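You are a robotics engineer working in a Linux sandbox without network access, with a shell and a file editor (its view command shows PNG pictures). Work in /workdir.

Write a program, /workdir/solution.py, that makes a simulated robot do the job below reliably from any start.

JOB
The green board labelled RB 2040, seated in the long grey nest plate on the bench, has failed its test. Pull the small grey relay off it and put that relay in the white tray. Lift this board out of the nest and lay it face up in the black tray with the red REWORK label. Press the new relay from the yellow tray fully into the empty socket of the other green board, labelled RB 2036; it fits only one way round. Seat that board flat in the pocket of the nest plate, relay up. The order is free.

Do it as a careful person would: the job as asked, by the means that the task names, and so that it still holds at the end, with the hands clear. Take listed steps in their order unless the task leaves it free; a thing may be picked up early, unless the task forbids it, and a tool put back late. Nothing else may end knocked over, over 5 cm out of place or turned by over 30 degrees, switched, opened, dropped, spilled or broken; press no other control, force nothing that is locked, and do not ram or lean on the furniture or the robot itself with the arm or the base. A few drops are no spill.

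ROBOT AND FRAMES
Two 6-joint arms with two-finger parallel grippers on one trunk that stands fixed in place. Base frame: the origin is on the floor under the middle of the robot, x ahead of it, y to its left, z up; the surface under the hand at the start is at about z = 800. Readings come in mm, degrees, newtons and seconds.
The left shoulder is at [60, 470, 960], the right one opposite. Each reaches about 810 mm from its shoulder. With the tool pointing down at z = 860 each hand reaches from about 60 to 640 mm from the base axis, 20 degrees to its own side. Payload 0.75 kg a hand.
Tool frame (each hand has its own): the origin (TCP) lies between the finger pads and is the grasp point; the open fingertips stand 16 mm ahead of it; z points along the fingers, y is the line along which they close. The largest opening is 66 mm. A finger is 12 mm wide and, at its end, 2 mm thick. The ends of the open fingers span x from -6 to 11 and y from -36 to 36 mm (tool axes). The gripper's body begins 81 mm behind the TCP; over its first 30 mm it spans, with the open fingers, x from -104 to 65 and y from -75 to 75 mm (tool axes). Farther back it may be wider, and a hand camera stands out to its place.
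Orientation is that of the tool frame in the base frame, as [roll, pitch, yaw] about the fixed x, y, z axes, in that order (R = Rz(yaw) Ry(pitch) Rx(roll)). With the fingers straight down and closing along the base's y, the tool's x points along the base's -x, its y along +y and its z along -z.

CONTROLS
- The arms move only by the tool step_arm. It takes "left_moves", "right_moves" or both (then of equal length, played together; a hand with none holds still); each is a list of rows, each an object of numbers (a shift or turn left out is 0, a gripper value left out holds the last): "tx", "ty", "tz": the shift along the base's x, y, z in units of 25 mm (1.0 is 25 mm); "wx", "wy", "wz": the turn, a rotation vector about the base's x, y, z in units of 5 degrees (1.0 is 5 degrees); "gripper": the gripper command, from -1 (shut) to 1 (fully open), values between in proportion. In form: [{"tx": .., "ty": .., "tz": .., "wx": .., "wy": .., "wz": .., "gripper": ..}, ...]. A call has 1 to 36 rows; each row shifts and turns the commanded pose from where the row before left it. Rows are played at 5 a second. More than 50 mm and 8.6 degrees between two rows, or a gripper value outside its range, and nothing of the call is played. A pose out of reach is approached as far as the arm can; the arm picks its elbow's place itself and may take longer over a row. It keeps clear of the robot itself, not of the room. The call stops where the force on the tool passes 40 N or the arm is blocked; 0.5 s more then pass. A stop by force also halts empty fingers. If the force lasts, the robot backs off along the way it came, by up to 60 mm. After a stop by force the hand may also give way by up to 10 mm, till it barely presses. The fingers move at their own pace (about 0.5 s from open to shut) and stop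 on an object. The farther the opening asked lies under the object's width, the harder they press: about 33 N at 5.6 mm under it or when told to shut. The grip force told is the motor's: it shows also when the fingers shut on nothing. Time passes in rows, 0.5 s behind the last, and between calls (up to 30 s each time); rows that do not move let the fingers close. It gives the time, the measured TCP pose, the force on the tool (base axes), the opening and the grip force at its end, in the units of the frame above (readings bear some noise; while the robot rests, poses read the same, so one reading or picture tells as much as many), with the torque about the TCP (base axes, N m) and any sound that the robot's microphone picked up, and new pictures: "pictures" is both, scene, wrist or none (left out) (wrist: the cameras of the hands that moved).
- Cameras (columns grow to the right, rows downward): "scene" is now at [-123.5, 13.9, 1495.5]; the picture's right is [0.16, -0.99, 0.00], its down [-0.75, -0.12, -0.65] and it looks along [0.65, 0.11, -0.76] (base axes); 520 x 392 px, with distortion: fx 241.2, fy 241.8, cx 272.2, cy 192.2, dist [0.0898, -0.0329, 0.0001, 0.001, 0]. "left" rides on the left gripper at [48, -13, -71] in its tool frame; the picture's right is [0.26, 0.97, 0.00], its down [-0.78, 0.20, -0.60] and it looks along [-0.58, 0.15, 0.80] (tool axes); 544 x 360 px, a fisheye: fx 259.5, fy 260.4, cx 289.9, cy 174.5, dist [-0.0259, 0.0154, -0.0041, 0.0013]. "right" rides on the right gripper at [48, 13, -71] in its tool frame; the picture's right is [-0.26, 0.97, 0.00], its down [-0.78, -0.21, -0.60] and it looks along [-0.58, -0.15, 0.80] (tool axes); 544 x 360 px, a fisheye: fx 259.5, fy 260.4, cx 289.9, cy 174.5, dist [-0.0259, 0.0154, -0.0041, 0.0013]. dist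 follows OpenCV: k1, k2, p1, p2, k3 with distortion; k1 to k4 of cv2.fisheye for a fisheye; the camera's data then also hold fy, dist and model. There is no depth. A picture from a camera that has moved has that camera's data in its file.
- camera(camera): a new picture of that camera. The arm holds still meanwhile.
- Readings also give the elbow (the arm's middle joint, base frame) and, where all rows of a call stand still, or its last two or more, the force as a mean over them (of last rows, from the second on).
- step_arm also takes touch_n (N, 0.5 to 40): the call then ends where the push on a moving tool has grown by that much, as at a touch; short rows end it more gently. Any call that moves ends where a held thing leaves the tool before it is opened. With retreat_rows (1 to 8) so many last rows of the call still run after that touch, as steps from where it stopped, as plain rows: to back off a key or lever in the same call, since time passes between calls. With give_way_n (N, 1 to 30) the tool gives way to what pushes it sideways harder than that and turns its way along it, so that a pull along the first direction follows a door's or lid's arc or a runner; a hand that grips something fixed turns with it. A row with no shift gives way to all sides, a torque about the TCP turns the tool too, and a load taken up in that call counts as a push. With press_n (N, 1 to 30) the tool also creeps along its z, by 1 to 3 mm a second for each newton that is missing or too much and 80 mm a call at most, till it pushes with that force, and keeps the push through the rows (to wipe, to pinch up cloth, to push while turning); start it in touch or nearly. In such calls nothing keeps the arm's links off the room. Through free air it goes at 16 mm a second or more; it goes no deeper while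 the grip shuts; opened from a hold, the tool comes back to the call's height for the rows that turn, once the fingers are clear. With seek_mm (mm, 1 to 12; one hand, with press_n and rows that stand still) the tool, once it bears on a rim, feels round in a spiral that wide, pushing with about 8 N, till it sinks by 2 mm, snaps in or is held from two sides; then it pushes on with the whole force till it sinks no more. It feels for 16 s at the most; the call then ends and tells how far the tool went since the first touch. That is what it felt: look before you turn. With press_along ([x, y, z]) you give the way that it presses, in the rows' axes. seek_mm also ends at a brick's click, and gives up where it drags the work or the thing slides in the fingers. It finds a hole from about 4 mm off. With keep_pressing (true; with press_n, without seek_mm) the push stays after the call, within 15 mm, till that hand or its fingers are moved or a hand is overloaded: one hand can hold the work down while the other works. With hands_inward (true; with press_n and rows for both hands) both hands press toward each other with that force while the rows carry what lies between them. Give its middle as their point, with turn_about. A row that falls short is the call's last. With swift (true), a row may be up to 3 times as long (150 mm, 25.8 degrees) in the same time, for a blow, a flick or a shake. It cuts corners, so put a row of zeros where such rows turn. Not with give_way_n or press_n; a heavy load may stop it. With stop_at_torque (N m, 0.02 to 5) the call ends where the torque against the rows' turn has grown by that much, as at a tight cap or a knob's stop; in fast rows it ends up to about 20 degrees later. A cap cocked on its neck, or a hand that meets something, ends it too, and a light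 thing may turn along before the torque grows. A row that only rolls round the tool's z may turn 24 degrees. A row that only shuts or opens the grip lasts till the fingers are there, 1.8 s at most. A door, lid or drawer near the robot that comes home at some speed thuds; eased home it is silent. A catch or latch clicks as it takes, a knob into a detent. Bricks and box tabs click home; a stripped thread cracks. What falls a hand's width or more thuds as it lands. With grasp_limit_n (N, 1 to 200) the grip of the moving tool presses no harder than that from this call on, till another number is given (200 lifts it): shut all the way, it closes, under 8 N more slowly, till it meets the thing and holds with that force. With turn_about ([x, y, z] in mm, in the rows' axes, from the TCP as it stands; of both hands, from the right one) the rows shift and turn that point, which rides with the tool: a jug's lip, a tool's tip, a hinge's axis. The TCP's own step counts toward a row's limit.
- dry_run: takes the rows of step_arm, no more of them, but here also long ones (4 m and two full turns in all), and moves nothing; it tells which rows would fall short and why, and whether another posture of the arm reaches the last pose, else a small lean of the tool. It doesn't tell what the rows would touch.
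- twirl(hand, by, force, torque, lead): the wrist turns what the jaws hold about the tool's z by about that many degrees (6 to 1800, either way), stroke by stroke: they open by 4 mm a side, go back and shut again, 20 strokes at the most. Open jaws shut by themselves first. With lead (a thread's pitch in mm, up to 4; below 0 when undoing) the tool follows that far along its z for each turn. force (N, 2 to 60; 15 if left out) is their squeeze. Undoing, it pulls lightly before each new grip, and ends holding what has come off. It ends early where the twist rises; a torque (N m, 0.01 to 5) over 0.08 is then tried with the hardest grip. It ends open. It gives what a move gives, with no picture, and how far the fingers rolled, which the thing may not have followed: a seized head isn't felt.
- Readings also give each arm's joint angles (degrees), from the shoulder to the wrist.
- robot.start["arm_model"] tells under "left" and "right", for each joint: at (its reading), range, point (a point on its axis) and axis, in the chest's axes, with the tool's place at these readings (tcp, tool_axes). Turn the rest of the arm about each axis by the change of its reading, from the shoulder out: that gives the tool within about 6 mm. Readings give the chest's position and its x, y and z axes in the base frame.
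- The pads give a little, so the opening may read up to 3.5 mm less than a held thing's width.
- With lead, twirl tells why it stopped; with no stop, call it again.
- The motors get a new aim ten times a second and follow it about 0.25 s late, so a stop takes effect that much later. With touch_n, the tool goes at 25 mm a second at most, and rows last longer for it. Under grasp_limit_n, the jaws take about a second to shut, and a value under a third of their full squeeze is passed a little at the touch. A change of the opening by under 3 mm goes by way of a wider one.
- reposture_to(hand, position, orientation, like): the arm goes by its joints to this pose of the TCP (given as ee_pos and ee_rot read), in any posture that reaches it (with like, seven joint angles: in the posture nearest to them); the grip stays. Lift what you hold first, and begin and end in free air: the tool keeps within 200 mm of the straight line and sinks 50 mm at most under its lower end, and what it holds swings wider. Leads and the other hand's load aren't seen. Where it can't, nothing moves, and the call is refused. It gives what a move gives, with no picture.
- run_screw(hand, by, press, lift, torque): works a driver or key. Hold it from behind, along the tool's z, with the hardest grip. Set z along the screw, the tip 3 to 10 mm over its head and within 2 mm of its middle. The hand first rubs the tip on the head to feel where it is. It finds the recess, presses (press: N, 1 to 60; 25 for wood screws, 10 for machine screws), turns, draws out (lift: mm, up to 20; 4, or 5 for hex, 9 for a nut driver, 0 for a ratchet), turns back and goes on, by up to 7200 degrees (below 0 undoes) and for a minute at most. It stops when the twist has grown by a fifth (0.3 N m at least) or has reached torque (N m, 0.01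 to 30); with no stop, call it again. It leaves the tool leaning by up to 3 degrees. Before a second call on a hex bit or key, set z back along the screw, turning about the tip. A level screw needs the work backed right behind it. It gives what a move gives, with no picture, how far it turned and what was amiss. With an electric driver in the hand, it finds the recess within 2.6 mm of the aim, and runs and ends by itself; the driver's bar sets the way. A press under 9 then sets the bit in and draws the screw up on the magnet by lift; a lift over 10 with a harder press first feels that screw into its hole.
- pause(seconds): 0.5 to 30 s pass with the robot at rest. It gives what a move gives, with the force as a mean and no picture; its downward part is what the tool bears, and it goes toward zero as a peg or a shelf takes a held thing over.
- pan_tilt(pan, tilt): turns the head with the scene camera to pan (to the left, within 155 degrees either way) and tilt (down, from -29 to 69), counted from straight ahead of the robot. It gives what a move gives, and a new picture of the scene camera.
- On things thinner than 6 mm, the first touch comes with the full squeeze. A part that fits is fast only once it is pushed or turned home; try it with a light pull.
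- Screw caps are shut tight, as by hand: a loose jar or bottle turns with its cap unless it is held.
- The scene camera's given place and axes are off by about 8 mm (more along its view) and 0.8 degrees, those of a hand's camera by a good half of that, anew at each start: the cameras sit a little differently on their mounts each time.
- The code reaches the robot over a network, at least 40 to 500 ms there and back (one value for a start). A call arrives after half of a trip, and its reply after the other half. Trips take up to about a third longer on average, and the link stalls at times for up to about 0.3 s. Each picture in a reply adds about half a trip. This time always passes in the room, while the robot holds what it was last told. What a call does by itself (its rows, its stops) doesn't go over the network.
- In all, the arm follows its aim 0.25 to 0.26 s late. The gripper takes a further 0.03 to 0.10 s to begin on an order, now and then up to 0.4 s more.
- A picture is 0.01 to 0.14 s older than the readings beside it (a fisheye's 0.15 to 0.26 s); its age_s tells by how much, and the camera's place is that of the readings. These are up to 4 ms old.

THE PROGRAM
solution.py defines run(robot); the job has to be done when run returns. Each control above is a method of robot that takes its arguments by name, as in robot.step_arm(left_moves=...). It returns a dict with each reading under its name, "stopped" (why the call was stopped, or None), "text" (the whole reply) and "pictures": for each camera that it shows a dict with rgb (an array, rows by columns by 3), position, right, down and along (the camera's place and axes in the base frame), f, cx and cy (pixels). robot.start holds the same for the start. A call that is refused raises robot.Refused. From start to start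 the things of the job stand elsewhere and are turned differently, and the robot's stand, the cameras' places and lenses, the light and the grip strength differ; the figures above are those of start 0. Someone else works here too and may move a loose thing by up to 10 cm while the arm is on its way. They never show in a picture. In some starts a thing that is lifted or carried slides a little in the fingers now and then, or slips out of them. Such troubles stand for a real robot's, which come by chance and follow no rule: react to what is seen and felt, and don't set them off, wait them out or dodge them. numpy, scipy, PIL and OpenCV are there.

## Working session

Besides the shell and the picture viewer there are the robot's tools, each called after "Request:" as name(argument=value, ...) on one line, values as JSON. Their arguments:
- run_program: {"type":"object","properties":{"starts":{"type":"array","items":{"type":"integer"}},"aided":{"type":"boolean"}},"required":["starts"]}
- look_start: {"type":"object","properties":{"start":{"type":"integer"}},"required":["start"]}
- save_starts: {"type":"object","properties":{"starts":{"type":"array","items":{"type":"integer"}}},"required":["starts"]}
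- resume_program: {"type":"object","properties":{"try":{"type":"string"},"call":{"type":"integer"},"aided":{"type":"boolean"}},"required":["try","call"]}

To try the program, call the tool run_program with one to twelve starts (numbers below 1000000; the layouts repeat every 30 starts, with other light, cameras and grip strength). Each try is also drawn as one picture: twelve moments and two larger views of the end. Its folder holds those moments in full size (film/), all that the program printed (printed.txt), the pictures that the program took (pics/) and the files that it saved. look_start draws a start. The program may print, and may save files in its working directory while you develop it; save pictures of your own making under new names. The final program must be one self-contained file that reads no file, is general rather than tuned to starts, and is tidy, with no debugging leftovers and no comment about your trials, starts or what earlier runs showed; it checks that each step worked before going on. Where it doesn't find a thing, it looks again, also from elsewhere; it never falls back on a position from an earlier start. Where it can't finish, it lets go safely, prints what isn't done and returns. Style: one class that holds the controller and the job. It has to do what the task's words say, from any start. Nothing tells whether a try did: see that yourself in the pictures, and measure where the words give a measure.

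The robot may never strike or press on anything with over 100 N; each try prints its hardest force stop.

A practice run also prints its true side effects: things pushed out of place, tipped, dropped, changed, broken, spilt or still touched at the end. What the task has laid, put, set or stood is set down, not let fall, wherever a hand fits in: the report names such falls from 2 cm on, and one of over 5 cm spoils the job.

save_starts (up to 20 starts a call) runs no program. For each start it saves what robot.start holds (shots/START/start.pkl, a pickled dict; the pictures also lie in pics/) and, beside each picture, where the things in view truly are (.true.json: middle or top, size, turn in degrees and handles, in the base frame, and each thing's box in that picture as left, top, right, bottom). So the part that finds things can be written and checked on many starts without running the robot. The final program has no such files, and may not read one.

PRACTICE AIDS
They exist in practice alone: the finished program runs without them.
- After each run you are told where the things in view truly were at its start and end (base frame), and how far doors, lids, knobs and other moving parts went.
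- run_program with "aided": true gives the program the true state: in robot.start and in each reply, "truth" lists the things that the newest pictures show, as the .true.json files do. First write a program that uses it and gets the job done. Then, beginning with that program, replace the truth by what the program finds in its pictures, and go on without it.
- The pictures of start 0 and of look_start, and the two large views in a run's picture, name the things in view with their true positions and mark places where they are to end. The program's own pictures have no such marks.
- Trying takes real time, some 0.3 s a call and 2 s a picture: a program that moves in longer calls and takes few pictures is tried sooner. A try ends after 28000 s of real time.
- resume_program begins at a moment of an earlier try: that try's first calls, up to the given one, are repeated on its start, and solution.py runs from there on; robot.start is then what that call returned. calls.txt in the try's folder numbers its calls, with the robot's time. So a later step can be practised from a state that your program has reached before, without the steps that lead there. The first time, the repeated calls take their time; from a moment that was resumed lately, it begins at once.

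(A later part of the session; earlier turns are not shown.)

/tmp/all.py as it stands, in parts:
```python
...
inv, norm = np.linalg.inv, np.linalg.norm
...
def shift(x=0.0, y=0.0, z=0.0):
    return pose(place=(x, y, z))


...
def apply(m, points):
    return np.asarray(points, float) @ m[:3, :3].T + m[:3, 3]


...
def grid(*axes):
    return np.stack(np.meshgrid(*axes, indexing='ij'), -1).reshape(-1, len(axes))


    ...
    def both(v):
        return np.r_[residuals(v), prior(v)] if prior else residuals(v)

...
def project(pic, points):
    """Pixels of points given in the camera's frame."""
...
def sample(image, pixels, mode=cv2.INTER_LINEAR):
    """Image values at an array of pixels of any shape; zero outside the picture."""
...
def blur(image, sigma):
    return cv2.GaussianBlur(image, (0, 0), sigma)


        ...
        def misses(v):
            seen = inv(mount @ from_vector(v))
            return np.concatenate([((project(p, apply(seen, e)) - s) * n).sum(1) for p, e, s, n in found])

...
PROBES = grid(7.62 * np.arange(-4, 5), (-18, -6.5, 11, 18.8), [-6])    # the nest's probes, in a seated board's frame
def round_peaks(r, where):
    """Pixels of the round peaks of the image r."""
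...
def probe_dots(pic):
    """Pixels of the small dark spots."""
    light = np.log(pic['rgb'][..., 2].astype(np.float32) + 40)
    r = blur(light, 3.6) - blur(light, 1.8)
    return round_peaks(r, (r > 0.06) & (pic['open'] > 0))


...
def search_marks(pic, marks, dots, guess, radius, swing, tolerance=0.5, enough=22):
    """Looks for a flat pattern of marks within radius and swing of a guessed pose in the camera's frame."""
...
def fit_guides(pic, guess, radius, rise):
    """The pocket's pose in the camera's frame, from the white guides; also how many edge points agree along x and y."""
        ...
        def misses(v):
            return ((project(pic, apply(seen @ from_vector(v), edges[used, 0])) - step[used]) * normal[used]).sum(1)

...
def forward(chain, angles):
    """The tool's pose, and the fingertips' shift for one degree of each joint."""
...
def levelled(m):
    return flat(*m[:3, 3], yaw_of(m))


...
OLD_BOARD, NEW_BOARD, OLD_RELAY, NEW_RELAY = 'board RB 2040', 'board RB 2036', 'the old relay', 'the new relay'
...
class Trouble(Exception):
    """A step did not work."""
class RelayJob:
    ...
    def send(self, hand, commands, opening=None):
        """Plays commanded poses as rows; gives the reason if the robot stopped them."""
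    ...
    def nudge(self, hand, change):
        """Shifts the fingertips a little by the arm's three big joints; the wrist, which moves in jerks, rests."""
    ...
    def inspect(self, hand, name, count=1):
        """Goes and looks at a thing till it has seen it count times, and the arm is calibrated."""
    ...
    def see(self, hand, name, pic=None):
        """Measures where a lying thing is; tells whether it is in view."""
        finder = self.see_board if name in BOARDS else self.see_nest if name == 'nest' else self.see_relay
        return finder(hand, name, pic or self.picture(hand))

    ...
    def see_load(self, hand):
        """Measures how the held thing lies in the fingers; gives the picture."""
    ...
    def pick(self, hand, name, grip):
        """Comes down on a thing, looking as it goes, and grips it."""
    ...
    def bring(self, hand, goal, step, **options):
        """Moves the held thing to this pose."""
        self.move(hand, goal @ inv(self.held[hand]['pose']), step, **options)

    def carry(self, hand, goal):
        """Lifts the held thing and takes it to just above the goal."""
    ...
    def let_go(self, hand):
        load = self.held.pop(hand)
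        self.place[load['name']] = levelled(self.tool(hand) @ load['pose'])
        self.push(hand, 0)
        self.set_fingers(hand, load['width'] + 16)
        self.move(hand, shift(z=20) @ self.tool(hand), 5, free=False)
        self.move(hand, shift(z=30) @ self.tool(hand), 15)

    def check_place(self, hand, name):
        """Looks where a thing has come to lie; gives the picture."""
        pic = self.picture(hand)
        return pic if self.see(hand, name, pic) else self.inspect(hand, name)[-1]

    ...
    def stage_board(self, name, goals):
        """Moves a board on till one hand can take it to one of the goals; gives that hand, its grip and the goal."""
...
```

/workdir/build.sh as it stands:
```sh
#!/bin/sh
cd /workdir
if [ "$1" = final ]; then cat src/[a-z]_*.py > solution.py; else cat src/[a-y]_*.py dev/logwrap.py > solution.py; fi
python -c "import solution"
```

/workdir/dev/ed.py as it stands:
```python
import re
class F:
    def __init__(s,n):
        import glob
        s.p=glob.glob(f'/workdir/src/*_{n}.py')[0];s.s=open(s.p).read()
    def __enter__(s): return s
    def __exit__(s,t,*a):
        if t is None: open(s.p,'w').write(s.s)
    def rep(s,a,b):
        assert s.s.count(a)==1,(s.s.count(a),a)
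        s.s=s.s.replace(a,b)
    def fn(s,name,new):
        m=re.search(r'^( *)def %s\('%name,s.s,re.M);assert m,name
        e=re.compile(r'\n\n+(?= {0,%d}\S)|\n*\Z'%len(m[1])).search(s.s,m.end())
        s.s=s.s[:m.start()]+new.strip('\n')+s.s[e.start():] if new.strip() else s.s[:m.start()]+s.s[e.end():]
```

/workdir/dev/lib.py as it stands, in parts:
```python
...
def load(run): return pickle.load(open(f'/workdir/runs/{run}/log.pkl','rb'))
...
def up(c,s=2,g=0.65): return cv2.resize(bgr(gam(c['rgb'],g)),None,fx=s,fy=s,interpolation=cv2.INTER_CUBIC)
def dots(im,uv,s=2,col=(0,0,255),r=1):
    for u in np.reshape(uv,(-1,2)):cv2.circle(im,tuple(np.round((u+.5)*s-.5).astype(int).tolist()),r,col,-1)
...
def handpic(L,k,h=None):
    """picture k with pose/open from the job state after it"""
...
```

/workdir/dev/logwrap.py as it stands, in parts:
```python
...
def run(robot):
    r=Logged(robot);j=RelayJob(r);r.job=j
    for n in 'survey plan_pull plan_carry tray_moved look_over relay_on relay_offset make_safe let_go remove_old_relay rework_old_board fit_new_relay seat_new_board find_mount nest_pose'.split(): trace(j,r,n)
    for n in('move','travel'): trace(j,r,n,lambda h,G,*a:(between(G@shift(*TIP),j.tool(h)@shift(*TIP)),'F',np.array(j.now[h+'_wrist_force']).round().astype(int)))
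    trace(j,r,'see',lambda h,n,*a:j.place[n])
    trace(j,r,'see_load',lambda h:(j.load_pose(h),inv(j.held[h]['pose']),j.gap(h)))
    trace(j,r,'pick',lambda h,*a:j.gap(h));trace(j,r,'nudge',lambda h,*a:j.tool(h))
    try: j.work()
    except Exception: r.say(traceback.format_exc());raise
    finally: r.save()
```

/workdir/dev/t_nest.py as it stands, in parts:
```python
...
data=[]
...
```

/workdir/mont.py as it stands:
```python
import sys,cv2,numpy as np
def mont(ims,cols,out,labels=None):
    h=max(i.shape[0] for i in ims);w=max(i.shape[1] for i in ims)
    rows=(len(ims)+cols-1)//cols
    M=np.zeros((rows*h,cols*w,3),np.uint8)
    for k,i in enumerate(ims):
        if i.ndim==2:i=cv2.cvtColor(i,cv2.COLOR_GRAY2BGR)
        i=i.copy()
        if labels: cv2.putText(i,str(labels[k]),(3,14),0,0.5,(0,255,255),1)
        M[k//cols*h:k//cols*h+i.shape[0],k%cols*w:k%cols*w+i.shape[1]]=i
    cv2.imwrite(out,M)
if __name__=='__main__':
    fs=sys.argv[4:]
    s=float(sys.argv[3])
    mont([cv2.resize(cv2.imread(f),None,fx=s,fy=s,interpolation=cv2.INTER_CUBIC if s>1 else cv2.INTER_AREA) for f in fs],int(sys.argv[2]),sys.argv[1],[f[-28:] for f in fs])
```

View /workdir/view/a.png

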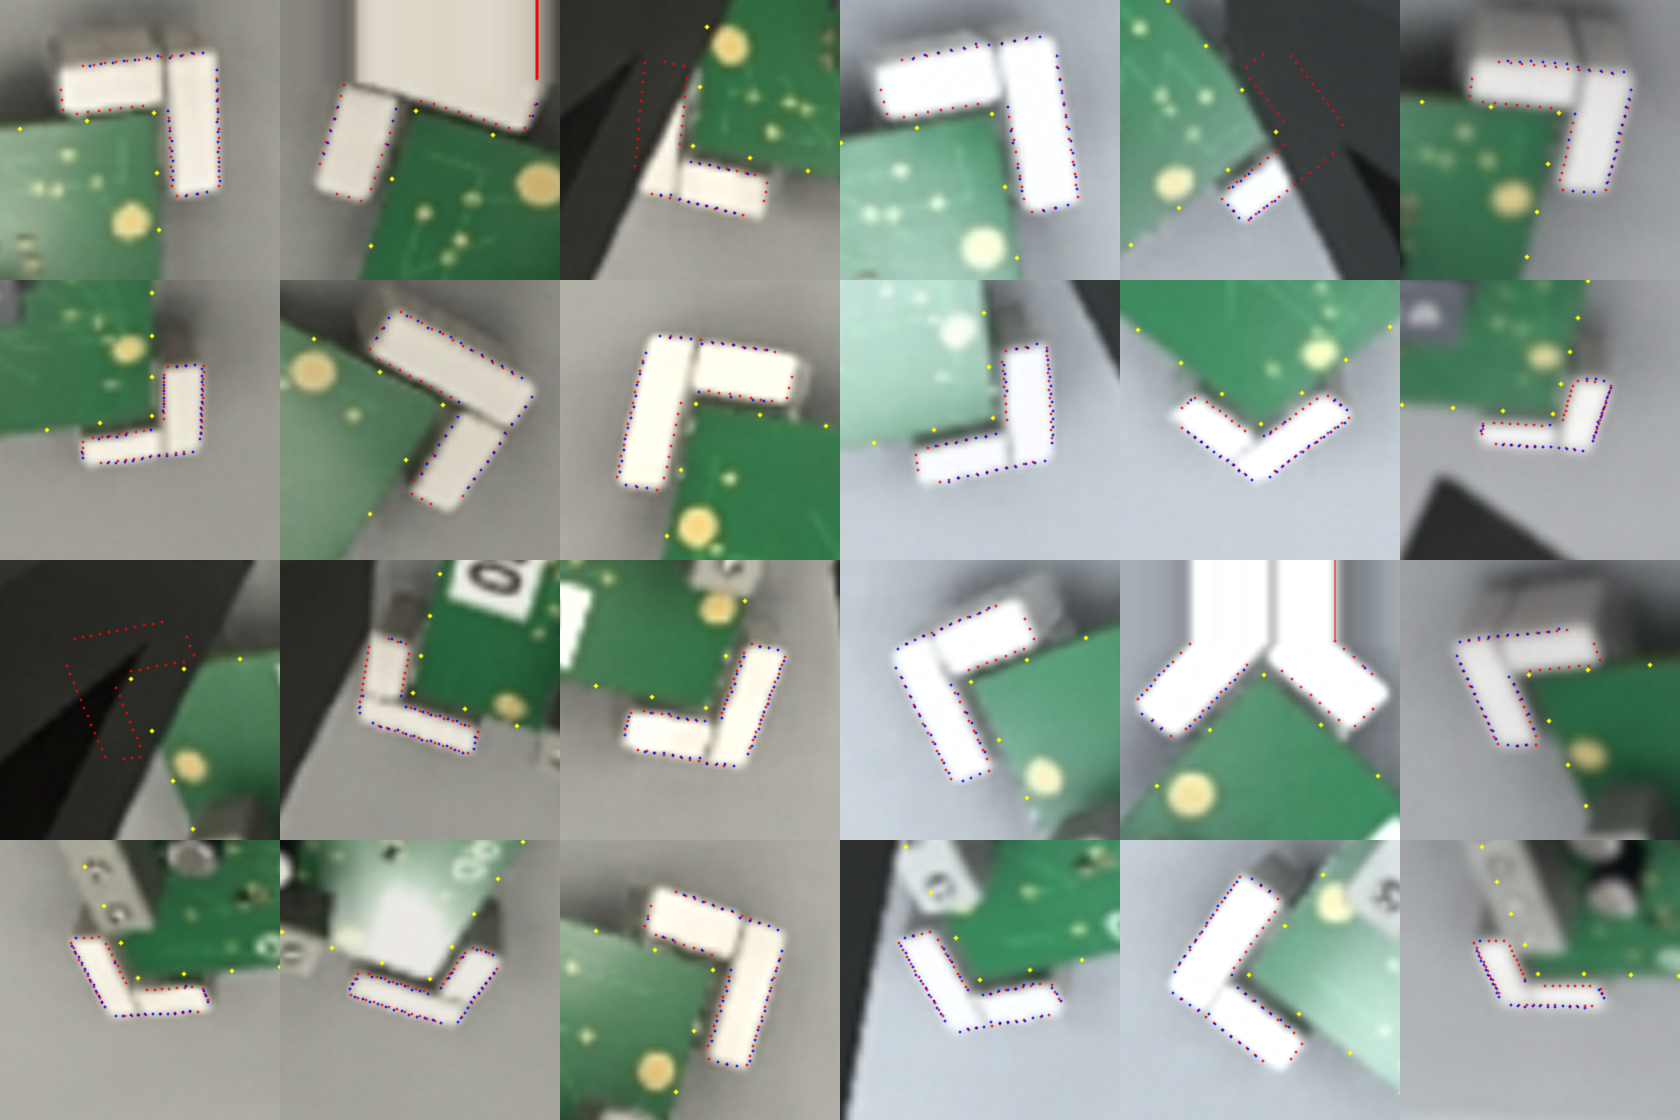

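```bash
cd /workdir/dev; python - <<'E'
from ed import F
with F('nest') as f:
    f.rep("GUIDE_TOP = 4.4","GUIDE_TOP = 1.2")
    f.rep("GUIDE = np.array([(56, 24), (56, 41), (40, 41), (40, 36), (51, 36), (51, 24)], float)    # outline of a corner guide","GUIDE = np.array([(57.35, 24.5), (57.35, 42.3), (39.7, 42.3), (39.7, 36.6), (51.6, 36.6), (51.6, 24.5)])    # a corner guide")
E
python t_nest.py | awk '{ if ($3=="N" || NR%3==0) print }'; cat > /tmp/a.py <<'E'
import sys;sys.path.insert(0,'/workdir/dev')
from lib import *
D=[(c,s) for c,s in pickle.load(open('/tmp/nest.pkl','rb')) if 'board' not in c]
T=[cKDTree(probe_dots(c)) for c,s in D]
def res(p):
    P=grid(p[0]*np.arange(-4,5)+p[6],p[1:5],[p[5]])
    return np.concatenate([np.clip((lambda q:t.data[t.query(q)[1]]-q)(project(c,apply(s,P))),-6,6).ravel() for (c,s),t in zip(D,T)])
r=least_squares(res,[7.62,-19,-7.5,10,17.8,-5,0],loss='soft_l1');print(r.x,np.median(abs(r.fun)))
E
python /tmp/a.py
```

```text
012_start0 11 OB 38 [-0.31 -0.03 -0.16  0.01  0.    0.06] [67. 81.] 0.04
012_start19 7 OB 32 [-0.12 -0.05 -0.01 -0.07 -0.04  0.01] [88. 75.] 0.05
012_start19 13 OB 26 [-0.51  0.05 -0.01  0.   -0.01 -0.14] [11. 34.] 0.04
015_start0 9 OB 33 [-0.17 -0.03 -0.06  0.01  0.07 -0.09] [63. 67.] 0.04
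015_start0 15 OB 29 [-0.14 -0.15  0.17 -0.02  0.24  0.06] [38. 49.] 0.04
015_start0 116 N [494.86 112.81 812.11] [96. 96.] 0.15 
015_start0 118 N [494.83 113.57 812.  ] [75. 74.] 0.12 
015_start0 120 N [494.53 113.39 812.28] [70. 61.] 0.11 
015_start0 130 N [494.6  113.54 812.01] [12. 23.] 0.12 [ 0.44  1.84 37.31  0.19 -0.44  0.33]
015_start0 132 N [494.8  113.64 812.36] [13. 29.] 0.11 [ 3.36  2.14 17.35  0.35 -0.22  0.29]
015_start0 135 N [494.7  113.46 812.26] [30. 18.] 0.12 [ 0.89 -1.63  1.35 -3.37  0.14  0.03]
015_start0 140 N [494.36 113.39 812.03] [33. 37.] 0.12 [ 0.72 -2.19  1.45 -3.76 -0.08 -0.02]
015_start19 9 OB 33 [-0.14 -0.03  0.02 -0.01  0.02 -0.04] [57. 52.] 0.04
015_start19 16 OB 24 [-0.13 -0.13  0.03 -0.02  0.04 -0.07] [46. 24.] 0.04
015_start19 43 OB 33 [-0.95  1.27 -0.72  0.1   0.01  0.71] [30. 39.] 0.04
015_start19 49 OB 34 [-0.64  1.42  0.41  0.08 -0.01  0.63] [41. 47.] 0.04
015_start19 55 OB 24 [-0.52  1.37  0.5   0.03  0.01  0.99] [34. 18.] 0.04
015_start19 180 N [ 506.87 -178.34  809.4 ] [59. 56.] 0.15 
015_start19 182 N [ 507.37 -178.54  809.63] [61. 64.] 0.13 
015_start19 184 N [ 507.   -178.31  810.02] [65. 55.] 0.12 
015_start19 194 N [ 507.17 -177.67  810.93] [21. 21.] 0.12 [ 0.04  3.34 43.85  0.08  0.16 -0.77]
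015_start19 196 N [ 506.81 -177.48  811.06] [ 9. 19.] 0.12 [ 1.5   2.45 17.66  0.04 -0.02 -0.88]
015_start19 200 N [ 507.18 -178.01  810.29] [34. 17.] 0.12 [ 2.88  2.57  2.99  0.31  0.16 -0.46]
015_start19 205 N [ 507.01 -178.16  810.2 ] [62. 46.] 0.12 [ 2.77  2.01  2.97  0.28  0.14 -0.22]
015_start3 11 OB 21 [-0.2  -0.02 -0.07 -0.21  0.05 -0.  ] [71. 61.] 0.04
015_start3 112 N [503.83  24.88 810.99] [74. 67.] 0.15 
015_start3 114 N [503.49  25.62 810.66] [75. 76.] 0.13 
015_start3 116 N [504.11  25.79 810.81] [72. 72.] 0.12 
015_start3 128 N [500.19  29.33 811.  ] [0. 0.] 0.12 [-1.39  0.86 47.27  0.27 -0.01  0.46]
015_start3 130 N [504.36  25.18 810.57] [22. 34.] 0.12 [ 4.48  4.73 14.5   0.43 -0.8  -0.51]
015_start3 135 N [503.82  25.78 811.01] [42. 46.] 0.12 [ 3.28  4.24  3.48  0.12  0.01 -0.66]
015_start3 140 N [504.16  25.02 809.65] [42. 55.] 0.13 [ 3.02  5.    3.09 -1.21  0.02 -0.64]
[  8.04 -18.    -5.91  12.18  20.19  -7.5    0.06] 0.2037274083874081
```

```bash
cd /workdir/dev; python - <<'E'
from ed import F
with F('board') as f:
    f.rep("""PROBES = grid(7.62 * np.arange(-4, 5), (-18, -6.5, 11, 18.8), [-6])    # the nest's probes, in a seated board's frame
""","")
    f.fn('probe_dots','')
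with F('nest') as f:
    f.rep("GUIDE_TOP = 1.2","PROBES = grid(8 * np.arange(-4, 5), (-18, -6, 12, 20), [-7.5])\nGUIDE_TOP = 1.2")
    f.rep("def guide_edges():",'''def probe_dots(pic):
    """Pixels of the small dark spots."""
    light = np.log(pic['rgb'][..., 2].astype(np.float32) + 40)
    r = blur(light, 3.6) - blur(light, 1.8)
    return round_peaks(r, (r > 0.06) & (pic['open'] > 0))


def guide_edges():''')
    f.rep("from the white guides; also how many edge points agree along x and y.","from the white guides at its corners; None if they do not show.")
    f.rep("""    return seen, abs(edges[used][abs(misses(np.zeros(6))) < 1, 2, :2]).sum(0)""",
"""    agreeing = abs(edges[used][abs(misses(np.zeros(6))) < 1, 2, :2]).sum(0)
    return seen if agreeing.min() >= 5 and agreeing.sum() > max(20, 0.6 * sample(shown, at).sum()) else None""")
with F('look') as f:
    f.fn('see_nest','''
    def see_nest(self, hand, name, pic):
        guess = inv(pic['pose']) @ self.place[name]
        seen = fit_guides(pic, guess, 6, 3)
        if seen is None and 'board' not in pic:
            seen = fit_guides(pic, search_marks(pic, PROBES, probe_dots(pic), guess, 120, 40, 1.5, 34)[0], 9, 3)
        if seen is not None:
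            pic['nest'], self.place[name] = seen, levelled(pic['pose'] @ seen)
        return seen is not None
''')
with F('ctrl') as f:
    f.rep("def nudge(self, hand, change):","def nudge(self, hand, change, free=True):")
    f.rep("if not self.send(hand, [forward(self.chain[hand], a)[0] for a in aims]):","if not self.send(hand, [forward(self.chain[hand], a)[0] for a in aims]) and free:")
with F('job') as f:
    f.fn('seat_new_board','''
    def seat_offset(self, hand, pic):
        """The new board's pose in the nest's frame, from one picture of both."""
        if 'board' not in pic or not self.see(hand, 'nest', pic):
            raise Trouble('the corners of the nest do not show around the new board')
        return inv(pic['nest']) @ pic['board']

    def seat_new_board(self):
        hand, grip, _ = self.stage_board(NEW_BOARD, self.place['nest'][None])
        self.inspect(hand, 'nest')
        self.pick(hand, NEW_BOARD, grip)
        self.carry(hand, self.place['nest'])
        self.see(hand, 'nest', self.see_load(hand))
        self.bring(hand, shift(z=14) @ self.place['nest'], 6)
        self.see(hand, 'nest', self.see_load(hand))
        lead = np.array([0, 0, 6.0])
        for _ in range(8):
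            self.bring(hand, self.place['nest'] @ shift(*lead), 3, free=False)
            for _ in range(4):
                miss = lead - self.seat_offset(hand, self.see_load(hand))[:3, 3]
                if norm(miss[:2]) < 0.6:
                    break
                self.nudge(hand, self.place['nest'][:3, :3] @ miss)
            self.nudge(hand, (0, 0, miss[2] - 8), free=False)
            offset = self.seat_offset(hand, self.see_load(hand))
            if in_pocket(offset):
                break
            lead[:2] = np.clip(lead[:2] - 0.6 * offset[:2, 3], -2, 2)
        self.let_go(hand)
        if not in_pocket(self.seat_offset(hand, self.check_place(hand, NEW_BOARD))):
            raise Trouble('the new board does not lie flat in the nest')
''')
with F('nest') as f:
    f.s=f.s.rstrip('\n')+'''


def in_pocket(board):
    """Whether a board with this pose in the nest's frame lies between the guides with all its corners."""
    corners = apply(board, grid((-50, 50), (-35, 35), [0]))
    return bool(np.all(abs(corners) < (52.2, 37.2, 1.6)))


'''
E
sed -i "s/find_mount nest_pose/find_mount seat_offset/" logwrap.py; cd ..; ./build.sh; cat > dev/sum.sh <<'E'
#!/bin/sh
# short summary of a run batch
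for d in /workdir/runs/$1_start*; do echo "== $(basename $d) calls $(tail -1 $d/dbg.txt | cut -d' ' -f1) off $(grep -c relay_offset $d/dbg.txt) seat $(grep -c seat_offset $d/dbg.txt) last $(grep seat_offset $d/dbg.txt | tail -1 | cut -d'>' -f2)"; grep -E "TROUBLE|STOP|NOTE|Error" $d/dbg.txt | grep -v "heard snap" | cut -c1-${2:-170} | head -${3:-8}; done
E
chmod +x dev/sum.sh
```

```text
(no output)
```

Request:
run_program(starts=[0,1,2,3,4,5], aided=true)

```text
start 0: the program ran to its end; ended at 525 s after 217 calls; force stops 0; side effects: none; picture: runs/016_start0/film.png
truly, at the start (base frame, mm): relay board middle [500.0, 112.0, 816.0], turned 90.0 degrees; plug-in relay middle [496.0, 130.0, 820.0], turned 90.0 degrees; weighing tray middle [301.0, 156.0, 817.0], turned -101.0 degrees; rework tray top [297.0, -110.0, 804.0], turned -88.0 degrees; empty-socket board middle [289.0, 305.0, 806.0], turned 90.0 degrees; grey nest pocket top [500.0, 112.0, 809.0], turned 90.0 degrees; lid valve lever middle [552.0, -445.0, 896.0], turned to -25.0 degrees (shut -25.0, open 25.0); plug-in relay middle [445.0, 367.0, 810.0], turned 90.0 degrees; relay tray middle [430.0, 392.0, 809.0], turned 90.0 degrees; tool drawer middle [408.0, -410.0, 617.0], slid to 0.0 (shut 0.0, open 380.0); nest plate middle [500.0, 82.0, 812.0], turned 90.0 degrees
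truly, at the end (base frame, mm): relay board middle [282.0, -67.0, 810.0], turned 96.0 degrees; plug-in relay middle [300.0, 152.0, 810.0], turned 161.0 degrees; weighing tray middle [301.0, 156.0, 817.0], turned -101.0 degrees; rework tray top [297.0, -110.0, 804.0], turned -88.0 degrees; empty-socket board middle [501.0, 112.0, 816.0], turned 90.0 degrees; grey nest pocket top [502.0, 112.0, 809.0], turned 90.0 degrees; relay tray middle [430.0, 392.0, 809.0], turned 90.0 degrees; lid valve lever middle [552.0, -445.0, 896.0], turned to -25.0 degrees (shut -25.0, open 25.0); start button middle [555.0, 547.0, 860.0], slid to -0.0 (shut 0.0, open 4.0); reset button middle [555.0, 605.0, 860.0], slid to -0.0 (shut 0.0, open 4.0); emergency stop button middle [620.0, 555.0, 878.0], slid to 0.0 (shut 0.0, open 8.0); rework tray middle [297.0, -110.0, 811.0], turned -88.0 degrees; mode dial middle [580.0, 680.0, 864.0], turned to 0.0 degrees (shut 0.0, open 120.0); tool drawer middle [408.0, -410.0, 617.0], slid to 0.0 (shut 0.0, open 380.0); plug-in relay middle [497.0, 130.0, 820.0], turned 89.0 degrees
truly, parts that move: lid valve lever turns from -25 (shut) to 25 (open) degrees: -25 at the start, -25 to -25 on the way, -25 at the end; tool drawer slides from 0 (shut) to 380 (open) mm: 0 at the start, 0 to 0 on the way, 0 at the end; start button slides from 0 (shut) to 4 (open) mm: -0 at the start, -0 to -0 on the way, -0 at the end; reset button slides from 0 (shut) to 4 (open) mm: -0 at the start, -0 to -0 on the way, -0 at the end; emergency stop button slides from 0 (shut) to 8 (open) mm: 0 at the start, 0 to 0 on the way, 0 at the end; mode dial turns from 0 (shut) to 120 (open) degrees: 0 at the start, 0 to 0 on the way, 0 at the end; acrylic lid turns from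 0 (shut) to 80 (open) degrees: -0 at the start, -0 to -0 on the way, -0 at the end; outer clamp bar turns from 0 (shut) to 88 (open) degrees: 0 at the start, 0 to 0 on the way, 0 at the end
Done: finding the things
Done: putting the old relay in the white tray
Done: laying board RB 2040 in the black tray
Done: pressing the new relay into board RB 2036
Trouble with seating board RB 2036 in the nest: the corners of the nest do not show around the new board
Done: seating board RB 2036 in the nest

start 1: the program ran to its end; ended at 438 s after 185 calls; force stops 0; side effects: none; picture: runs/016_start1/film.png
truly, at the start (base frame, mm): relay board middle [548.0, 60.0, 816.0], turned 90.0 degrees; plug-in relay middle [544.0, 78.0, 820.0], turned 90.0 degrees; weighing tray middle [362.0, 81.0, 817.0], turned 95.0 degrees; rework tray top [352.0, -192.0, 804.0], turned 84.0 degrees; empty-socket board middle [341.0, 270.0, 806.0], turned 53.0 degrees; grey nest pocket top [548.0, 60.0, 809.0], turned 90.0 degrees; plug-in relay middle [493.0, 315.0, 810.0], turned 90.0 degrees; relay tray middle [478.0, 340.0, 809.0], turned 90.0 degrees; rework tray middle [352.0, -192.0, 811.0], turned 84.0 degrees; start button middle [555.0, 547.0, 860.0], slid to -0.0 (shut 0.0, open 4.0); nest plate middle [548.0, 30.0, 812.0], turned 90.0 degrees; reset button middle [555.0, 605.0, 860.0], slid to -0.0 (shut 0.0, open 4.0)
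truly, at the end (base frame, mm): relay board middle [358.0, -154.0, 810.0], turned 85.0 degrees; plug-in relay middle [366.0, 72.0, 810.0], turned 84.0 degrees; weighing tray middle [362.0, 81.0, 817.0], turned 95.0 degrees; rework tray top [352.0, -192.0, 804.0], turned 84.0 degrees; empty-socket board middle [351.0, 263.0, 806.0], turned 53.0 degrees; grey nest pocket top [548.0, 60.0, 809.0], turned 90.0 degrees; plug-in relay middle [358.0, 280.0, 809.0], turned 53.0 degrees; lid valve lever middle [552.0, -445.0, 896.0], turned to -25.0 degrees (shut -25.0, open 25.0); relay tray middle [478.0, 340.0, 809.0], turned 90.0 degrees; start button middle [555.0, 547.0, 860.0], slid to -0.0 (shut 0.0, open 4.0); rework tray middle [352.0, -192.0, 811.0], turned 84.0 degrees; reset button middle [555.0, 605.0, 860.0], slid to -0.0 (shut 0.0, open 4.0); emergency stop button middle [620.0, 555.0, 878.0], slid to 0.0 (shut 0.0, open 8.0); mode dial middle [580.0, 680.0, 864.0], turned to 0.0 degrees (shut 0.0, open 120.0); tool drawer middle [408.0, -410.0, 617.0], slid to 0.0 (shut 0.0, open 380.0)
truly, parts that move: start button slides from 0 (shut) to 4 (open) mm: -0 at the start, -0 to -0 on the way, -0 at the end; reset button slides from 0 (shut) to 4 (open) mm: -0 at the start, -0 to -0 on the way, -0 at the end; mode dial turns from 0 (shut) to 120 (open) degrees: 0 at the start, 0 to 0 on the way, 0 at the end; lid valve lever turns from -25 (shut) to 25 (open) degrees: -25 at the start, -25 to -25 on the way, -25 at the end; tool drawer slides from 0 (shut) to 380 (open) mm: 0 at the start, 0 to 0 on the way, 0 at the end; emergency stop button slides from 0 (shut) to 8 (open) mm: 0 at the start, 0 to 0 on the way, 0 at the end; acrylic lid turns from 0 (shut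) to 80 (open) degrees: -0 at the start, -0 to -0 on the way, -0 at the end; outer clamp bar turns from 0 (shut) to 88 (open) degrees: 0 at the start, 0 to 0 on the way, 0 at the end
Done: finding the things
Done: putting the old relay in the white tray
Done: laying board RB 2040 in the black tray
Done: pressing the new relay into board RB 2036
Trouble with seating board RB 2036 in the nest: the corners of the nest do not show around the new board
Trouble with seating board RB 2036 in the nest: the corners of the nest do not show around the new board
Trouble with seating board RB 2036 in the nest: board RB 2036 slipped out of the left hand
Not done: seating board RB 2036 in the nest

start 2: the program ran to its end; ended at 371 s after 155 calls; force stops 0; side effects: none; picture: runs/016_start2/film.png
truly, at the start (base frame, mm): relay board middle [550.0, 181.0, 816.0], turned 90.0 degrees; plug-in relay middle [546.0, 199.0, 820.0], turned 90.0 degrees; weighing tray middle [370.0, 181.0, 817.0], turned 90.0 degrees; rework tray top [380.0, -39.0, 804.0], turned 90.0 degrees; empty-socket board middle [315.0, 413.0, 806.0], turned -101.0 degrees; grey nest pocket top [550.0, 181.0, 809.0], turned 90.0 degrees; rework tray middle [380.0, -39.0, 811.0], turned 90.0 degrees; nest plate middle [550.0, 151.0, 812.0], turned 90.0 degrees; plug-in relay middle [495.0, 436.0, 810.0], turned 90.0 degrees; relay tray middle [480.0, 461.0, 809.0], turned 90.0 degrees
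truly, at the end (base frame, mm): relay board middle [382.0, 1.0, 810.0], turned 90.0 degrees; plug-in relay middle [374.0, 176.0, 810.0], turned 88.0 degrees; weighing tray middle [370.0, 181.0, 817.0], turned 90.0 degrees; rework tray top [380.0, -39.0, 804.0], turned 90.0 degrees; empty-socket board middle [550.0, 182.0, 816.0], turned 90.0 degrees; grey nest pocket top [550.0, 182.0, 809.0], turned 90.0 degrees; relay tray middle [480.0, 461.0, 809.0], turned 90.0 degrees; lid valve lever middle [602.0, -445.0, 896.0], turned to -25.0 degrees (shut -25.0, open 25.0); plug-in relay middle [546.0, 200.0, 820.0], turned 90.0 degrees; tool drawer middle [458.0, -410.0, 617.0], slid to 0.0 (shut 0.0, open 380.0)
truly, parts that move: lid valve lever turns from -25 (shut) to 25 (open) degrees: -25 at the start, -25 to -25 on the way, -25 at the end; start button slides from 0 (shut) to 4 (open) mm: -0 at the start, -0 to -0 on the way, -0 at the end; reset button slides from 0 (shut) to 4 (open) mm: -0 at the start, -0 to -0 on the way, -0 at the end; acrylic lid turns from 0 (shut) to 80 (open) degrees: -0 at the start, -0 to -0 on the way, -0 at the end; outer clamp bar turns from 0 (shut) to 88 (open) degrees: 0 at the start, 0 to 0 on the way, 0 at the end; outer toggle clamp turns from 0 (shut) to 58 (open) degrees: -0 at the start, -0 to -0 on the way, -0 at the end; emergency stop button slides from 0 (shut) to 8 (open) mm: 0 at the start, 0 to 0 on the way, 0 at the end; grey nest probes slides from 0 (shut) to 2 (open) mm: -0 at the start, -0 to -0 on the way, -0 at the end
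Done: finding the things
Done: putting the old relay in the white tray
Done: laying board RB 2040 in the black tray
Done: pressing the new relay into board RB 2036
Done: seating board RB 2036 in the nest

start 3: the program ran to its end; ended at 399 s after 183 calls; force stops 0; side effects: none; picture: runs/016_start3/film.png
truly, at the start (base frame, mm): relay board middle [500.0, 18.0, 816.0], turned 90.0 degrees; plug-in relay middle [496.0, 36.0, 820.0], turned 90.0 degrees; weighing tray middle [320.0, 18.0, 817.0], turned 90.0 degrees; rework tray top [330.0, -202.0, 804.0], turned 90.0 degrees; empty-socket board middle [305.0, 180.0, 806.0], turned -113.0 degrees; grey nest pocket top [500.0, 18.0, 809.0], turned 90.0 degrees; plug-in relay middle [445.0, 273.0, 810.0], turned 90.0 degrees; relay tray middle [430.0, 298.0, 809.0], turned 90.0 degrees; rework tray middle [330.0, -202.0, 811.0], turned 90.0 degrees; nest plate middle [500.0, -12.0, 812.0], turned 90.0 degrees; start button middle [555.0, 447.0, 860.0], slid to -0.0 (shut 0.0, open 4.0); emergency stop button middle [620.0, 455.0, 878.0], slid to 0.0 (shut 0.0, open 8.0); reset button middle [555.0, 505.0, 860.0], slid to -0.0 (shut 0.0, open 4.0)
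truly, at the end (base frame, mm): relay board middle [326.0, -180.0, 810.0], turned 91.0 degrees; plug-in relay middle [317.0, 29.0, 810.0], turned 90.0 degrees; weighing tray middle [320.0, 18.0, 817.0], turned 90.0 degrees; rework tray top [330.0, -202.0, 804.0], turned 90.0 degrees; empty-socket board middle [501.0, 17.0, 816.0], turned 90.0 degrees; grey nest pocket top [500.0, 18.0, 809.0], turned 90.0 degrees; relay tray middle [430.0, 298.0, 809.0], turned 90.0 degrees; lid valve lever middle [552.0, -545.0, 896.0], turned to -25.0 degrees (shut -25.0, open 25.0); rework tray middle [330.0, -202.0, 811.0], turned 90.0 degrees; start button middle [555.0, 447.0, 860.0], slid to -0.0 (shut 0.0, open 4.0); reset button middle [555.0, 505.0, 860.0], slid to -0.0 (shut 0.0, open 4.0); mode dial middle [580.0, 580.0, 864.0], turned to 0.0 degrees (shut 0.0, open 120.0); emergency stop button middle [620.0, 455.0, 878.0], slid to 0.0 (shut 0.0, open 8.0); tester power switch middle [580.0, 648.0, 864.0], turned to 60.0 degrees (shut 0.0, open 60.0); tool drawer middle [408.0, -510.0, 617.0], slid to 0.0 (shut 0.0, open 380.0)
truly, parts that move: start button slides from 0 (shut) to 4 (open) mm: -0 at the start, -0 to -0 on the way, -0 at the end; emergency stop button slides from 0 (shut) to 8 (open) mm: 0 at the start, 0 to 0 on the way, 0 at the end; reset button slides from 0 (shut) to 4 (open) mm: -0 at the start, -0 to -0 on the way, -0 at the end; mode dial turns from 0 (shut) to 120 (open) degrees: 0 at the start, 0 to 0 on the way, 0 at the end; tester power switch turns from 0 (shut) to 60 (open) degrees: 60 at the start, 60 to 60 on the way, 60 at the end; lid valve lever turns from -25 (shut) to 25 (open) degrees: -25 at the start, -25 to -25 on the way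, -25 at the end; tool drawer slides from 0 (shut) to 380 (open) mm: 0 at the start, 0 to 0 on the way, 0 at the end; acrylic lid turns from 0 (shut) to 80 (open) degrees: -0 at the start, -0 to -0 on the way, -0 at the end
Done: finding the things
Done: putting the old relay in the white tray
Done: laying board RB 2040 in the black tray
Done: pressing the new relay into board RB 2036
Trouble with seating board RB 2036 in the nest: the new board does not lie flat in the nest
Done: seating board RB 2036 in the nest

start 4: the program ran to its end; ended at 449 s after 161 calls; force stops 0; side effects: none; picture: runs/016_start4/film.png
truly, at the start (base frame, mm): relay board middle [500.0, 193.0, 816.0], turned 90.0 degrees; plug-in relay middle [496.0, 211.0, 820.0], turned 90.0 degrees; weighing tray middle [294.0, 241.0, 817.0], turned -126.0 degrees; rework tray top [330.0, -27.0, 804.0], turned 90.0 degrees; empty-socket board middle [290.0, 445.0, 806.0], turned 7.0 degrees; grey nest pocket top [500.0, 193.0, 809.0], turned 90.0 degrees; rework tray middle [330.0, -27.0, 811.0], turned 90.0 degrees; relay tray middle [430.0, 473.0, 809.0], turned 90.0 degrees; plug-in relay middle [445.0, 448.0, 810.0], turned 90.0 degrees; start button middle [555.0, 497.0, 860.0], slid to -0.0 (shut 0.0, open 4.0); reset button middle [555.0, 555.0, 860.0], slid to -0.0 (shut 0.0, open 4.0); emergency stop button middle [620.0, 505.0, 878.0], slid to 0.0 (shut 0.0, open 8.0); mode dial middle [580.0, 630.0, 864.0], turned to 0.0 degrees (shut 0.0, open 120.0); nest plate middle [500.0, 163.0, 812.0], turned 90.0 degrees; tester power switch middle [580.0, 698.0, 864.0], turned to 60.0 degrees (shut 0.0, open 60.0)
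truly, at the end (base frame, mm): relay board middle [319.0, -1.0, 810.0], turned -90.0 degrees; plug-in relay middle [294.0, 244.0, 810.0], turned -96.0 degrees; weighing tray middle [294.0, 241.0, 817.0], turned -126.0 degrees; rework tray top [330.0, -27.0, 804.0], turned 90.0 degrees; empty-socket board middle [305.0, 448.0, 806.0], turned 5.0 degrees; grey nest pocket top [500.0, 193.0, 809.0], turned 90.0 degrees; plug-in relay middle [323.0, 453.0, 809.0], turned 5.0 degrees; relay tray middle [430.0, 473.0, 809.0], turned 90.0 degrees; lid valve lever middle [552.0, -495.0, 896.0], turned to -25.0 degrees (shut -25.0, open 25.0); reset button middle [555.0, 555.0, 860.0], slid to -0.0 (shut 0.0, open 4.0); emergency stop button middle [620.0, 505.0, 878.0], slid to 0.0 (shut 0.0, open 8.0); mode dial middle [580.0, 630.0, 864.0], turned to 0.0 degrees (shut 0.0, open 120.0); grey nest probes middle [498.0, 193.0, 808.0], slid to -0.0 (shut 0.0, open 2.0); tool drawer middle [408.0, -460.0, 617.0], slid to 0.0 (shut 0.0, open 380.0); nest plate middle [500.0, 163.0, 812.0], turned 90.0 degrees
truly, parts that move: start button slides from 0 (shut) to 4 (open) mm: -0 at the start, -0 to -0 on the way, -0 at the end; reset button slides from 0 (shut) to 4 (open) mm: -0 at the start, -0 to -0 on the way, -0 at the end; emergency stop button slides from 0 (shut) to 8 (open) mm: 0 at the start, 0 to 0 on the way, 0 at the end; mode dial turns from 0 (shut) to 120 (open) degrees: 0 at the start, 0 to 0 on the way, 0 at the end; tester power switch turns from 0 (shut) to 60 (open) degrees: 60 at the start, 60 to 60 on the way, 60 at the end; lid valve lever turns from -25 (shut) to 25 (open) degrees: -25 at the start, -25 to -25 on the way, -25 at the end; tool drawer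 slides from 0 (shut) to 380 (open) mm: 0 at the start, 0 to 0 on the way, 0 at the end; outer clamp bar turns from 0 (shut) to 88 (open) degrees: 0 at the start, 0 to 0 on the way, 0 at the end
Done: finding the things
Done: putting the old relay in the white tray
Done: laying board RB 2040 in the black tray
Done: pressing the new relay into board RB 2036
Trouble with seating board RB 2036 in the nest: board RB 2036 slipped out of the left hand
Trouble with seating board RB 2036 in the nest: board RB 2036 is not to be seen near [295. 451.]
Trouble with seating board RB 2036 in the nest: board RB 2036 is not to be seen near [295. 451.]
Not done: seating board RB 2036 in the nest

start 5: the program ran to its end; ended at 470 s after 199 calls; force stops 0; side effects: none; picture: runs/016_start5/film.png
truly, at the start (base frame, mm): relay board middle [551.0, 10.0, 816.0], turned 90.0 degrees; plug-in relay middle [547.0, 28.0, 820.0], turned 90.0 degrees; weighing tray middle [371.0, 10.0, 817.0], turned 90.0 degrees; rework tray top [381.0, -210.0, 804.0], turned 90.0 degrees; empty-socket board middle [286.0, 159.0, 806.0], turned 114.0 degrees; grey nest pocket top [551.0, 10.0, 809.0], turned 90.0 degrees; rework tray middle [381.0, -210.0, 811.0], turned 90.0 degrees; plug-in relay middle [496.0, 265.0, 810.0], turned 90.0 degrees; relay tray middle [481.0, 290.0, 809.0], turned 90.0 degrees; nest plate middle [551.0, -20.0, 812.0], turned 90.0 degrees
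truly, at the end (base frame, mm): relay board middle [378.0, -189.0, 810.0], turned 91.0 degrees; plug-in relay middle [357.0, -3.0, 810.0], turned 89.0 degrees; weighing tray middle [371.0, 10.0, 817.0], turned 90.0 degrees; rework tray top [381.0, -210.0, 804.0], turned 90.0 degrees; empty-socket board middle [552.0, 10.0, 816.0], turned 90.0 degrees; grey nest pocket top [551.0, 10.0, 809.0], turned 90.0 degrees; lid valve lever middle [552.0, -495.0, 896.0], turned to -25.0 degrees (shut -25.0, open 25.0); start button middle [555.0, 497.0, 860.0], slid to -0.0 (shut 0.0, open 4.0); rework tray middle [381.0, -210.0, 811.0], turned 90.0 degrees; reset button middle [555.0, 555.0, 860.0], slid to -0.0 (shut 0.0, open 4.0); relay tray middle [481.0, 290.0, 809.0], turned 90.0 degrees; emergency stop button middle [620.0, 505.0, 878.0], slid to 0.0 (shut 0.0, open 8.0); mode dial middle [580.0, 630.0, 864.0], turned to 0.0 degrees (shut 0.0, open 120.0); tester power switch middle [580.0, 698.0, 864.0], turned to 60.0 degrees (shut 0.0, open 60.0); tool drawer middle [408.0, -460.0, 617.0], slid to 0.0 (shut 0.0, open 380.0)
truly, parts that move: start button slides from 0 (shut) to 4 (open) mm: -0 at the start, -0 to -0 on the way, -0 at the end; reset button slides from 0 (shut) to 4 (open) mm: -0 at the start, -0 to -0 on the way, -0 at the end; emergency stop button slides from 0 (shut) to 8 (open) mm: 0 at the start, 0 to 0 on the way, 0 at the end; mode dial turns from 0 (shut) to 120 (open) degrees: 0 at the start, 0 to 0 on the way, 0 at the end; tester power switch turns from 0 (shut) to 60 (open) degrees: 60 at the start, 60 to 60 on the way, 60 at the end; lid valve lever turns from -25 (shut) to 25 (open) degrees: -25 at the start, -25 to -25 on the way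, -25 at the end; tool drawer slides from 0 (shut) to 380 (open) mm: 0 at the start, 0 to 0 on the way, 0 at the end; acrylic lid turns from 0 (shut) to 80 (open) degrees: -0 at the start, -0 to -0 on the way, -0 at the end
Done: finding the things
Done: putting the old relay in the white tray
Done: laying board RB 2040 in the black tray
Done: pressing the new relay into board RB 2036
Done: seating board RB 2036 in the nest
```

```bash
/workdir/dev/sum.sh 016
```

```text
== 016_start0 calls 217 off 6 seat 29 last  (0.3,0.6,0.1 y0.3 t0.3) 
56 NOTE heard pop
123 TROUBLE seat_offset the corners of the nest do not show around the new board
== 016_start1 calls 185 off 8 seat 2 last 159 TROUBLE seat_offset the corners of the nest do not show around the new board
56 NOTE heard pop
130 TROUBLE seat_offset the corners of the nest do not show around the new board
159 TROUBLE seat_offset the corners of the nest do not show around the new board
183 STOP stopped in row 12 (left hand): the held thing left the tool; the commanded pose is now the measured one ['seat_new_board', 'carry', 'move', 'follow', 'send']
183 TROUBLE move board RB 2036 slipped out of the left hand
== 016_start2 calls 155 off 5 seat 11 last  (0.5,0.5,-0.2 y-0.2 t0.9) 
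56 NOTE heard pop
== 016_start3 calls 183 off 7 seat 17 last  (-0.9,-1.1,-0.1 y-0.1 t0.6) 
51 NOTE heard pop
152 TROUBLE seat_new_board the new board does not lie flat in the nest
== 016_start4 calls 161 off 8 seat 0 last 
59 NOTE heard pop
125 STOP stopped in row 14 (left hand): the held thing left the tool; the commanded pose is now the measured one ['seat_new_board', 'carry', 'move', 'follow', 'send']
125 TROUBLE move board RB 2036 slipped out of the left hand
142 TROUBLE seat_new_board board RB 2036 is not to be seen near [295. 451.]
159 TROUBLE seat_new_board board RB 2036 is not to be seen near [295. 451.]
== 016_start5 calls 199 off 14 seat 20 last  (-0.2,-0.4,-0.1 y0.2 t0.2) 
53 NOTE heard pop
```

```bash
cd /workdir/runs; sh(){ awk -v a=$2 -v b=$3 '$1>=a && $1<=b' $1/dbg.txt | grep -v "TRUE relay" | cut -c1-135; }; sh 016_start4 122 132; echo; sh 016_start1 181 185; echo; sh 016_start0 118 124;  sh 016_start1 124 130; cat > /tmp/a.py <<'E'
import sys;sys.path.insert(0,'/workdir/dev')
from lib import *
ims=[]
for run,ks in (('016_start0',(123,)),('016_start1',(130,159)),('016_start4',(130,132,134))):
  L=load(run)
  for k in ks:
    c=handpic(L,k);im=up(c,1.1);dots(im,project(c,apply(inv(c['pose'])@c['st']['place']['nest'],guide_edges()[:,0])),1.1,r=0);ims.append(im)
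cv2.imwrite('/workdir/view/a.png',np.vstack([np.hstack(ims[:3]),np.hstack(ims[3:])]))
E
python /tmp/a.py
```

```text
122 see left NB -> True (293.8,451.6,800.4 y6.1 t0.0)
123 move left H(311.3,457.5,807.6 y6 p0 r0) 4 ->  [ 0.1 -0.1  0.3  0.2 -0.2 -0.1] F [-4  0 -1]
124 pick left NB H(18.0,4.0,7.2 y0 p0 r0) ->  11.20
125    TRUE NB 305 448 806 5 0
125 STOP stopped in row 14 (left hand): the held thing left the tool; the commanded pose is now the measured one ['seat_new_board', 'ca
125 TROUBLE move board RB 2036 slipped out of the left hand
126 travel left H(250.0,450.0,1000.0 y0 p0 r0) ->  [ 3.6 -1.2  7.   0.1 -0.5 -0.1] F [5 1 0]
126 make_safe  ->  
127 tray_moved white  -> False 
127 tray_moved black  -> False 
127 tray_moved yellow  -> False 
127 look_over  ->  
127 plan_carry NB .. -> left H(18.0,4.0,7.2 y0 p0 r0) (502.7,195.8,810.1 y89.2 t0.0) True 
128 travel left H(265.0,450.9,904.2 y0 p0 r0) 66.00 ->  [ 0.5 -0.3  1.8 -0.1 -0.1  0.4] F [ 9 -1  2]
129 see left NB  -> False (295.0,450.9,854.2 y6.1 t0.4)
130 travel left H(280.0,424.9,904.2 y60 p15 r-0) 66.00 ->  [-2.3  0.5 -1.3  0.5  0.7  0.1] F [-2 -2 -4]
131 see left NB  -> False (295.0,450.9,854.2 y6.1 t0.4)
132 travel left H(310.0,424.9,904.2 y120 p0 r0) 66.00 ->  [-2.   0.6 -0.6  0.4  1.1 -0. ] F [ 0 -1 -4]

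181 nudge left [ 1.4 -1.3  0.7] ->  H(356.2,274.2,814.4 y53 p32 r-1)
182    TRUE NB 350 261 806 53 0
182 pick left NB H(18.0,4.0,9.8 y0 p32 r0) ->  11.30
183    TRUE NB 351 263 806 53 0
183 STOP stopped in row 12 (left hand): the held thing left the tool; the commanded pose is now the measured one ['seat_new_board', 'ca
183 TROUBLE move board RB 2036 slipped out of the left hand
184 travel left H(250.0,450.0,1000.0 y0 p0 r0) ->  [ 3.9 -1.2  2.9 -1.1  0.5 -0.4] F [10  1  3]
184 make_safe  ->  
185 tray_moved white  -> False 
185 tray_moved black  -> False 
185 tray_moved yellow  -> False 
185 look_over  ->  
185 make_safe  ->  

118    TRUE NB 502 111 854 89 1
118 move left H(493.5,130.3,860.6 y90 p8 r0) 25 ->  [-0.4 -0.5 -2.5  0.1  0.4 -0.7] F [-2  1 -3]
119 see_load left ->  (496.8,112.7,850.4 y89.0 t0.7) H(17.8,3.9,7.7 y-0 p8 r-0) 11.40
119 see left nest  -> False (497.1,112.9,812.2 y89.7 t0.0)
120    TRUE NB 500 113 826 90 0
120 move left H(493.2,130.7,833.9 y89 p8 r-0) 6 ->  [-2.   1.9 -3.7  0.1  0.3  0.1] F [ 2 -2 -3]
121 see_load left ->  (495.5,115.0,822.6 y89.9 t0.5) H(17.8,3.9,7.7 y-0 p8 r-0) 11.40
121 see left nest  -> False (497.1,112.9,812.2 y89.7 t0.0)
122    TRUE NB 502 112 823 90 0
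122 move left H(493.2,130.7,825.9 y89 p8 r-0) 3 ->  [ 0.1  0.3  1.  -0.1  0.  -0.3] F [ 1  0 -2]
123 see_load left ->  (497.5,113.6,819.5 y89.5 t0.2) H(17.8,3.9,7.7 y-0 p8 r-0) 11.40
123 see left nest  -> False (497.1,112.9,812.2 y89.7 t0.0)
123 TROUBLE seat_offset the corners of the nest do not show around the new board
124    TRUE NB 502 112 858 89 0
124 move left H(493.7,131.4,860.7 y89 p8 r-0) 8 ->  [-0.8 -0.3  1.3 -0.2 -0.1 -0.2] F [ 1  0 -4]
124    TRUE NB 349 264 855 53 0
124 move left H(353.6,276.8,861.8 y53 p32 r-0) 8 ->  [ 0.9 -0.7 -0.1 -0.1  0.2 -0. ] F [ 4 -2 -2]
125    TRUE NB 552 62 849 90 1
125 move left H(541.3,72.5,861.8 y90 p32 r-0) 25 ->  [ 2.5  1.9 -5.7  0.7  0.3  0.1] F [ 3 -2 -2]
126 see_load left ->  (547.8,57.2,846.8 y89.6 t1.0) H(17.0,3.9,9.0 y0 p32 r-0) 11.90
126 see left nest  -> False (545.2,55.3,813.1 y89.9 t0.0)
127    TRUE NB 549 61 830 90 0
127 move left H(541.3,72.3,836.1 y90 p32 r-0) 6 ->  [-0.   0.9  0.9  0.1 -0.1  0.2] F [ 8 -4 -1]
128 see_load left ->  (546.0,55.7,828.2 y89.9 t0.1) H(17.0,3.9,9.0 y0 p32 r-0) 11.90
128 see left nest  -> False (545.2,55.3,813.1 y89.9 t0.0)
129    TRUE NB 549 60 820 90 0
129 move left H(541.3,72.3,828.2 y90 p32 r-0) 3 ->  [ 0.2 -0.1 -1.4  0.  -0.1 -0.2] F [-2  1 -2]
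130 see_load left ->  (545.6,54.9,817.9 y89.6 t0.1) H(17.0,3.9,9.0 y0 p32 r-0) 11.90
130 see left nest  -> False (545.2,55.3,813.1 y89.9 t0.0)
130 TROUBLE seat_offset the corners of the nest do not show around the new boardTraceback (most recent call last):
  File "/tmp/a.py", line 7, in <module>
    c=handpic(L,k);im=up(c,1.1);dots(im,project(c,apply(inv(c['pose'])@c['st']['place']['nest'],guide_edges()[:,0])),1.1,r=0);ims.append(im)
  File "/workdir/dev/lib.py", line 29, in handpic
    o=L[k];h=h or [x for x in HANDS if x in o['pictures']][0];st=pickle.loads(L[min(k+1,len(L)-1)]['state'])
                  ~~~~~~~~~~~~~~~~~~~~~~~~~~~~~~~~~~~~~~~~^^^
IndexError: list index out of range
```

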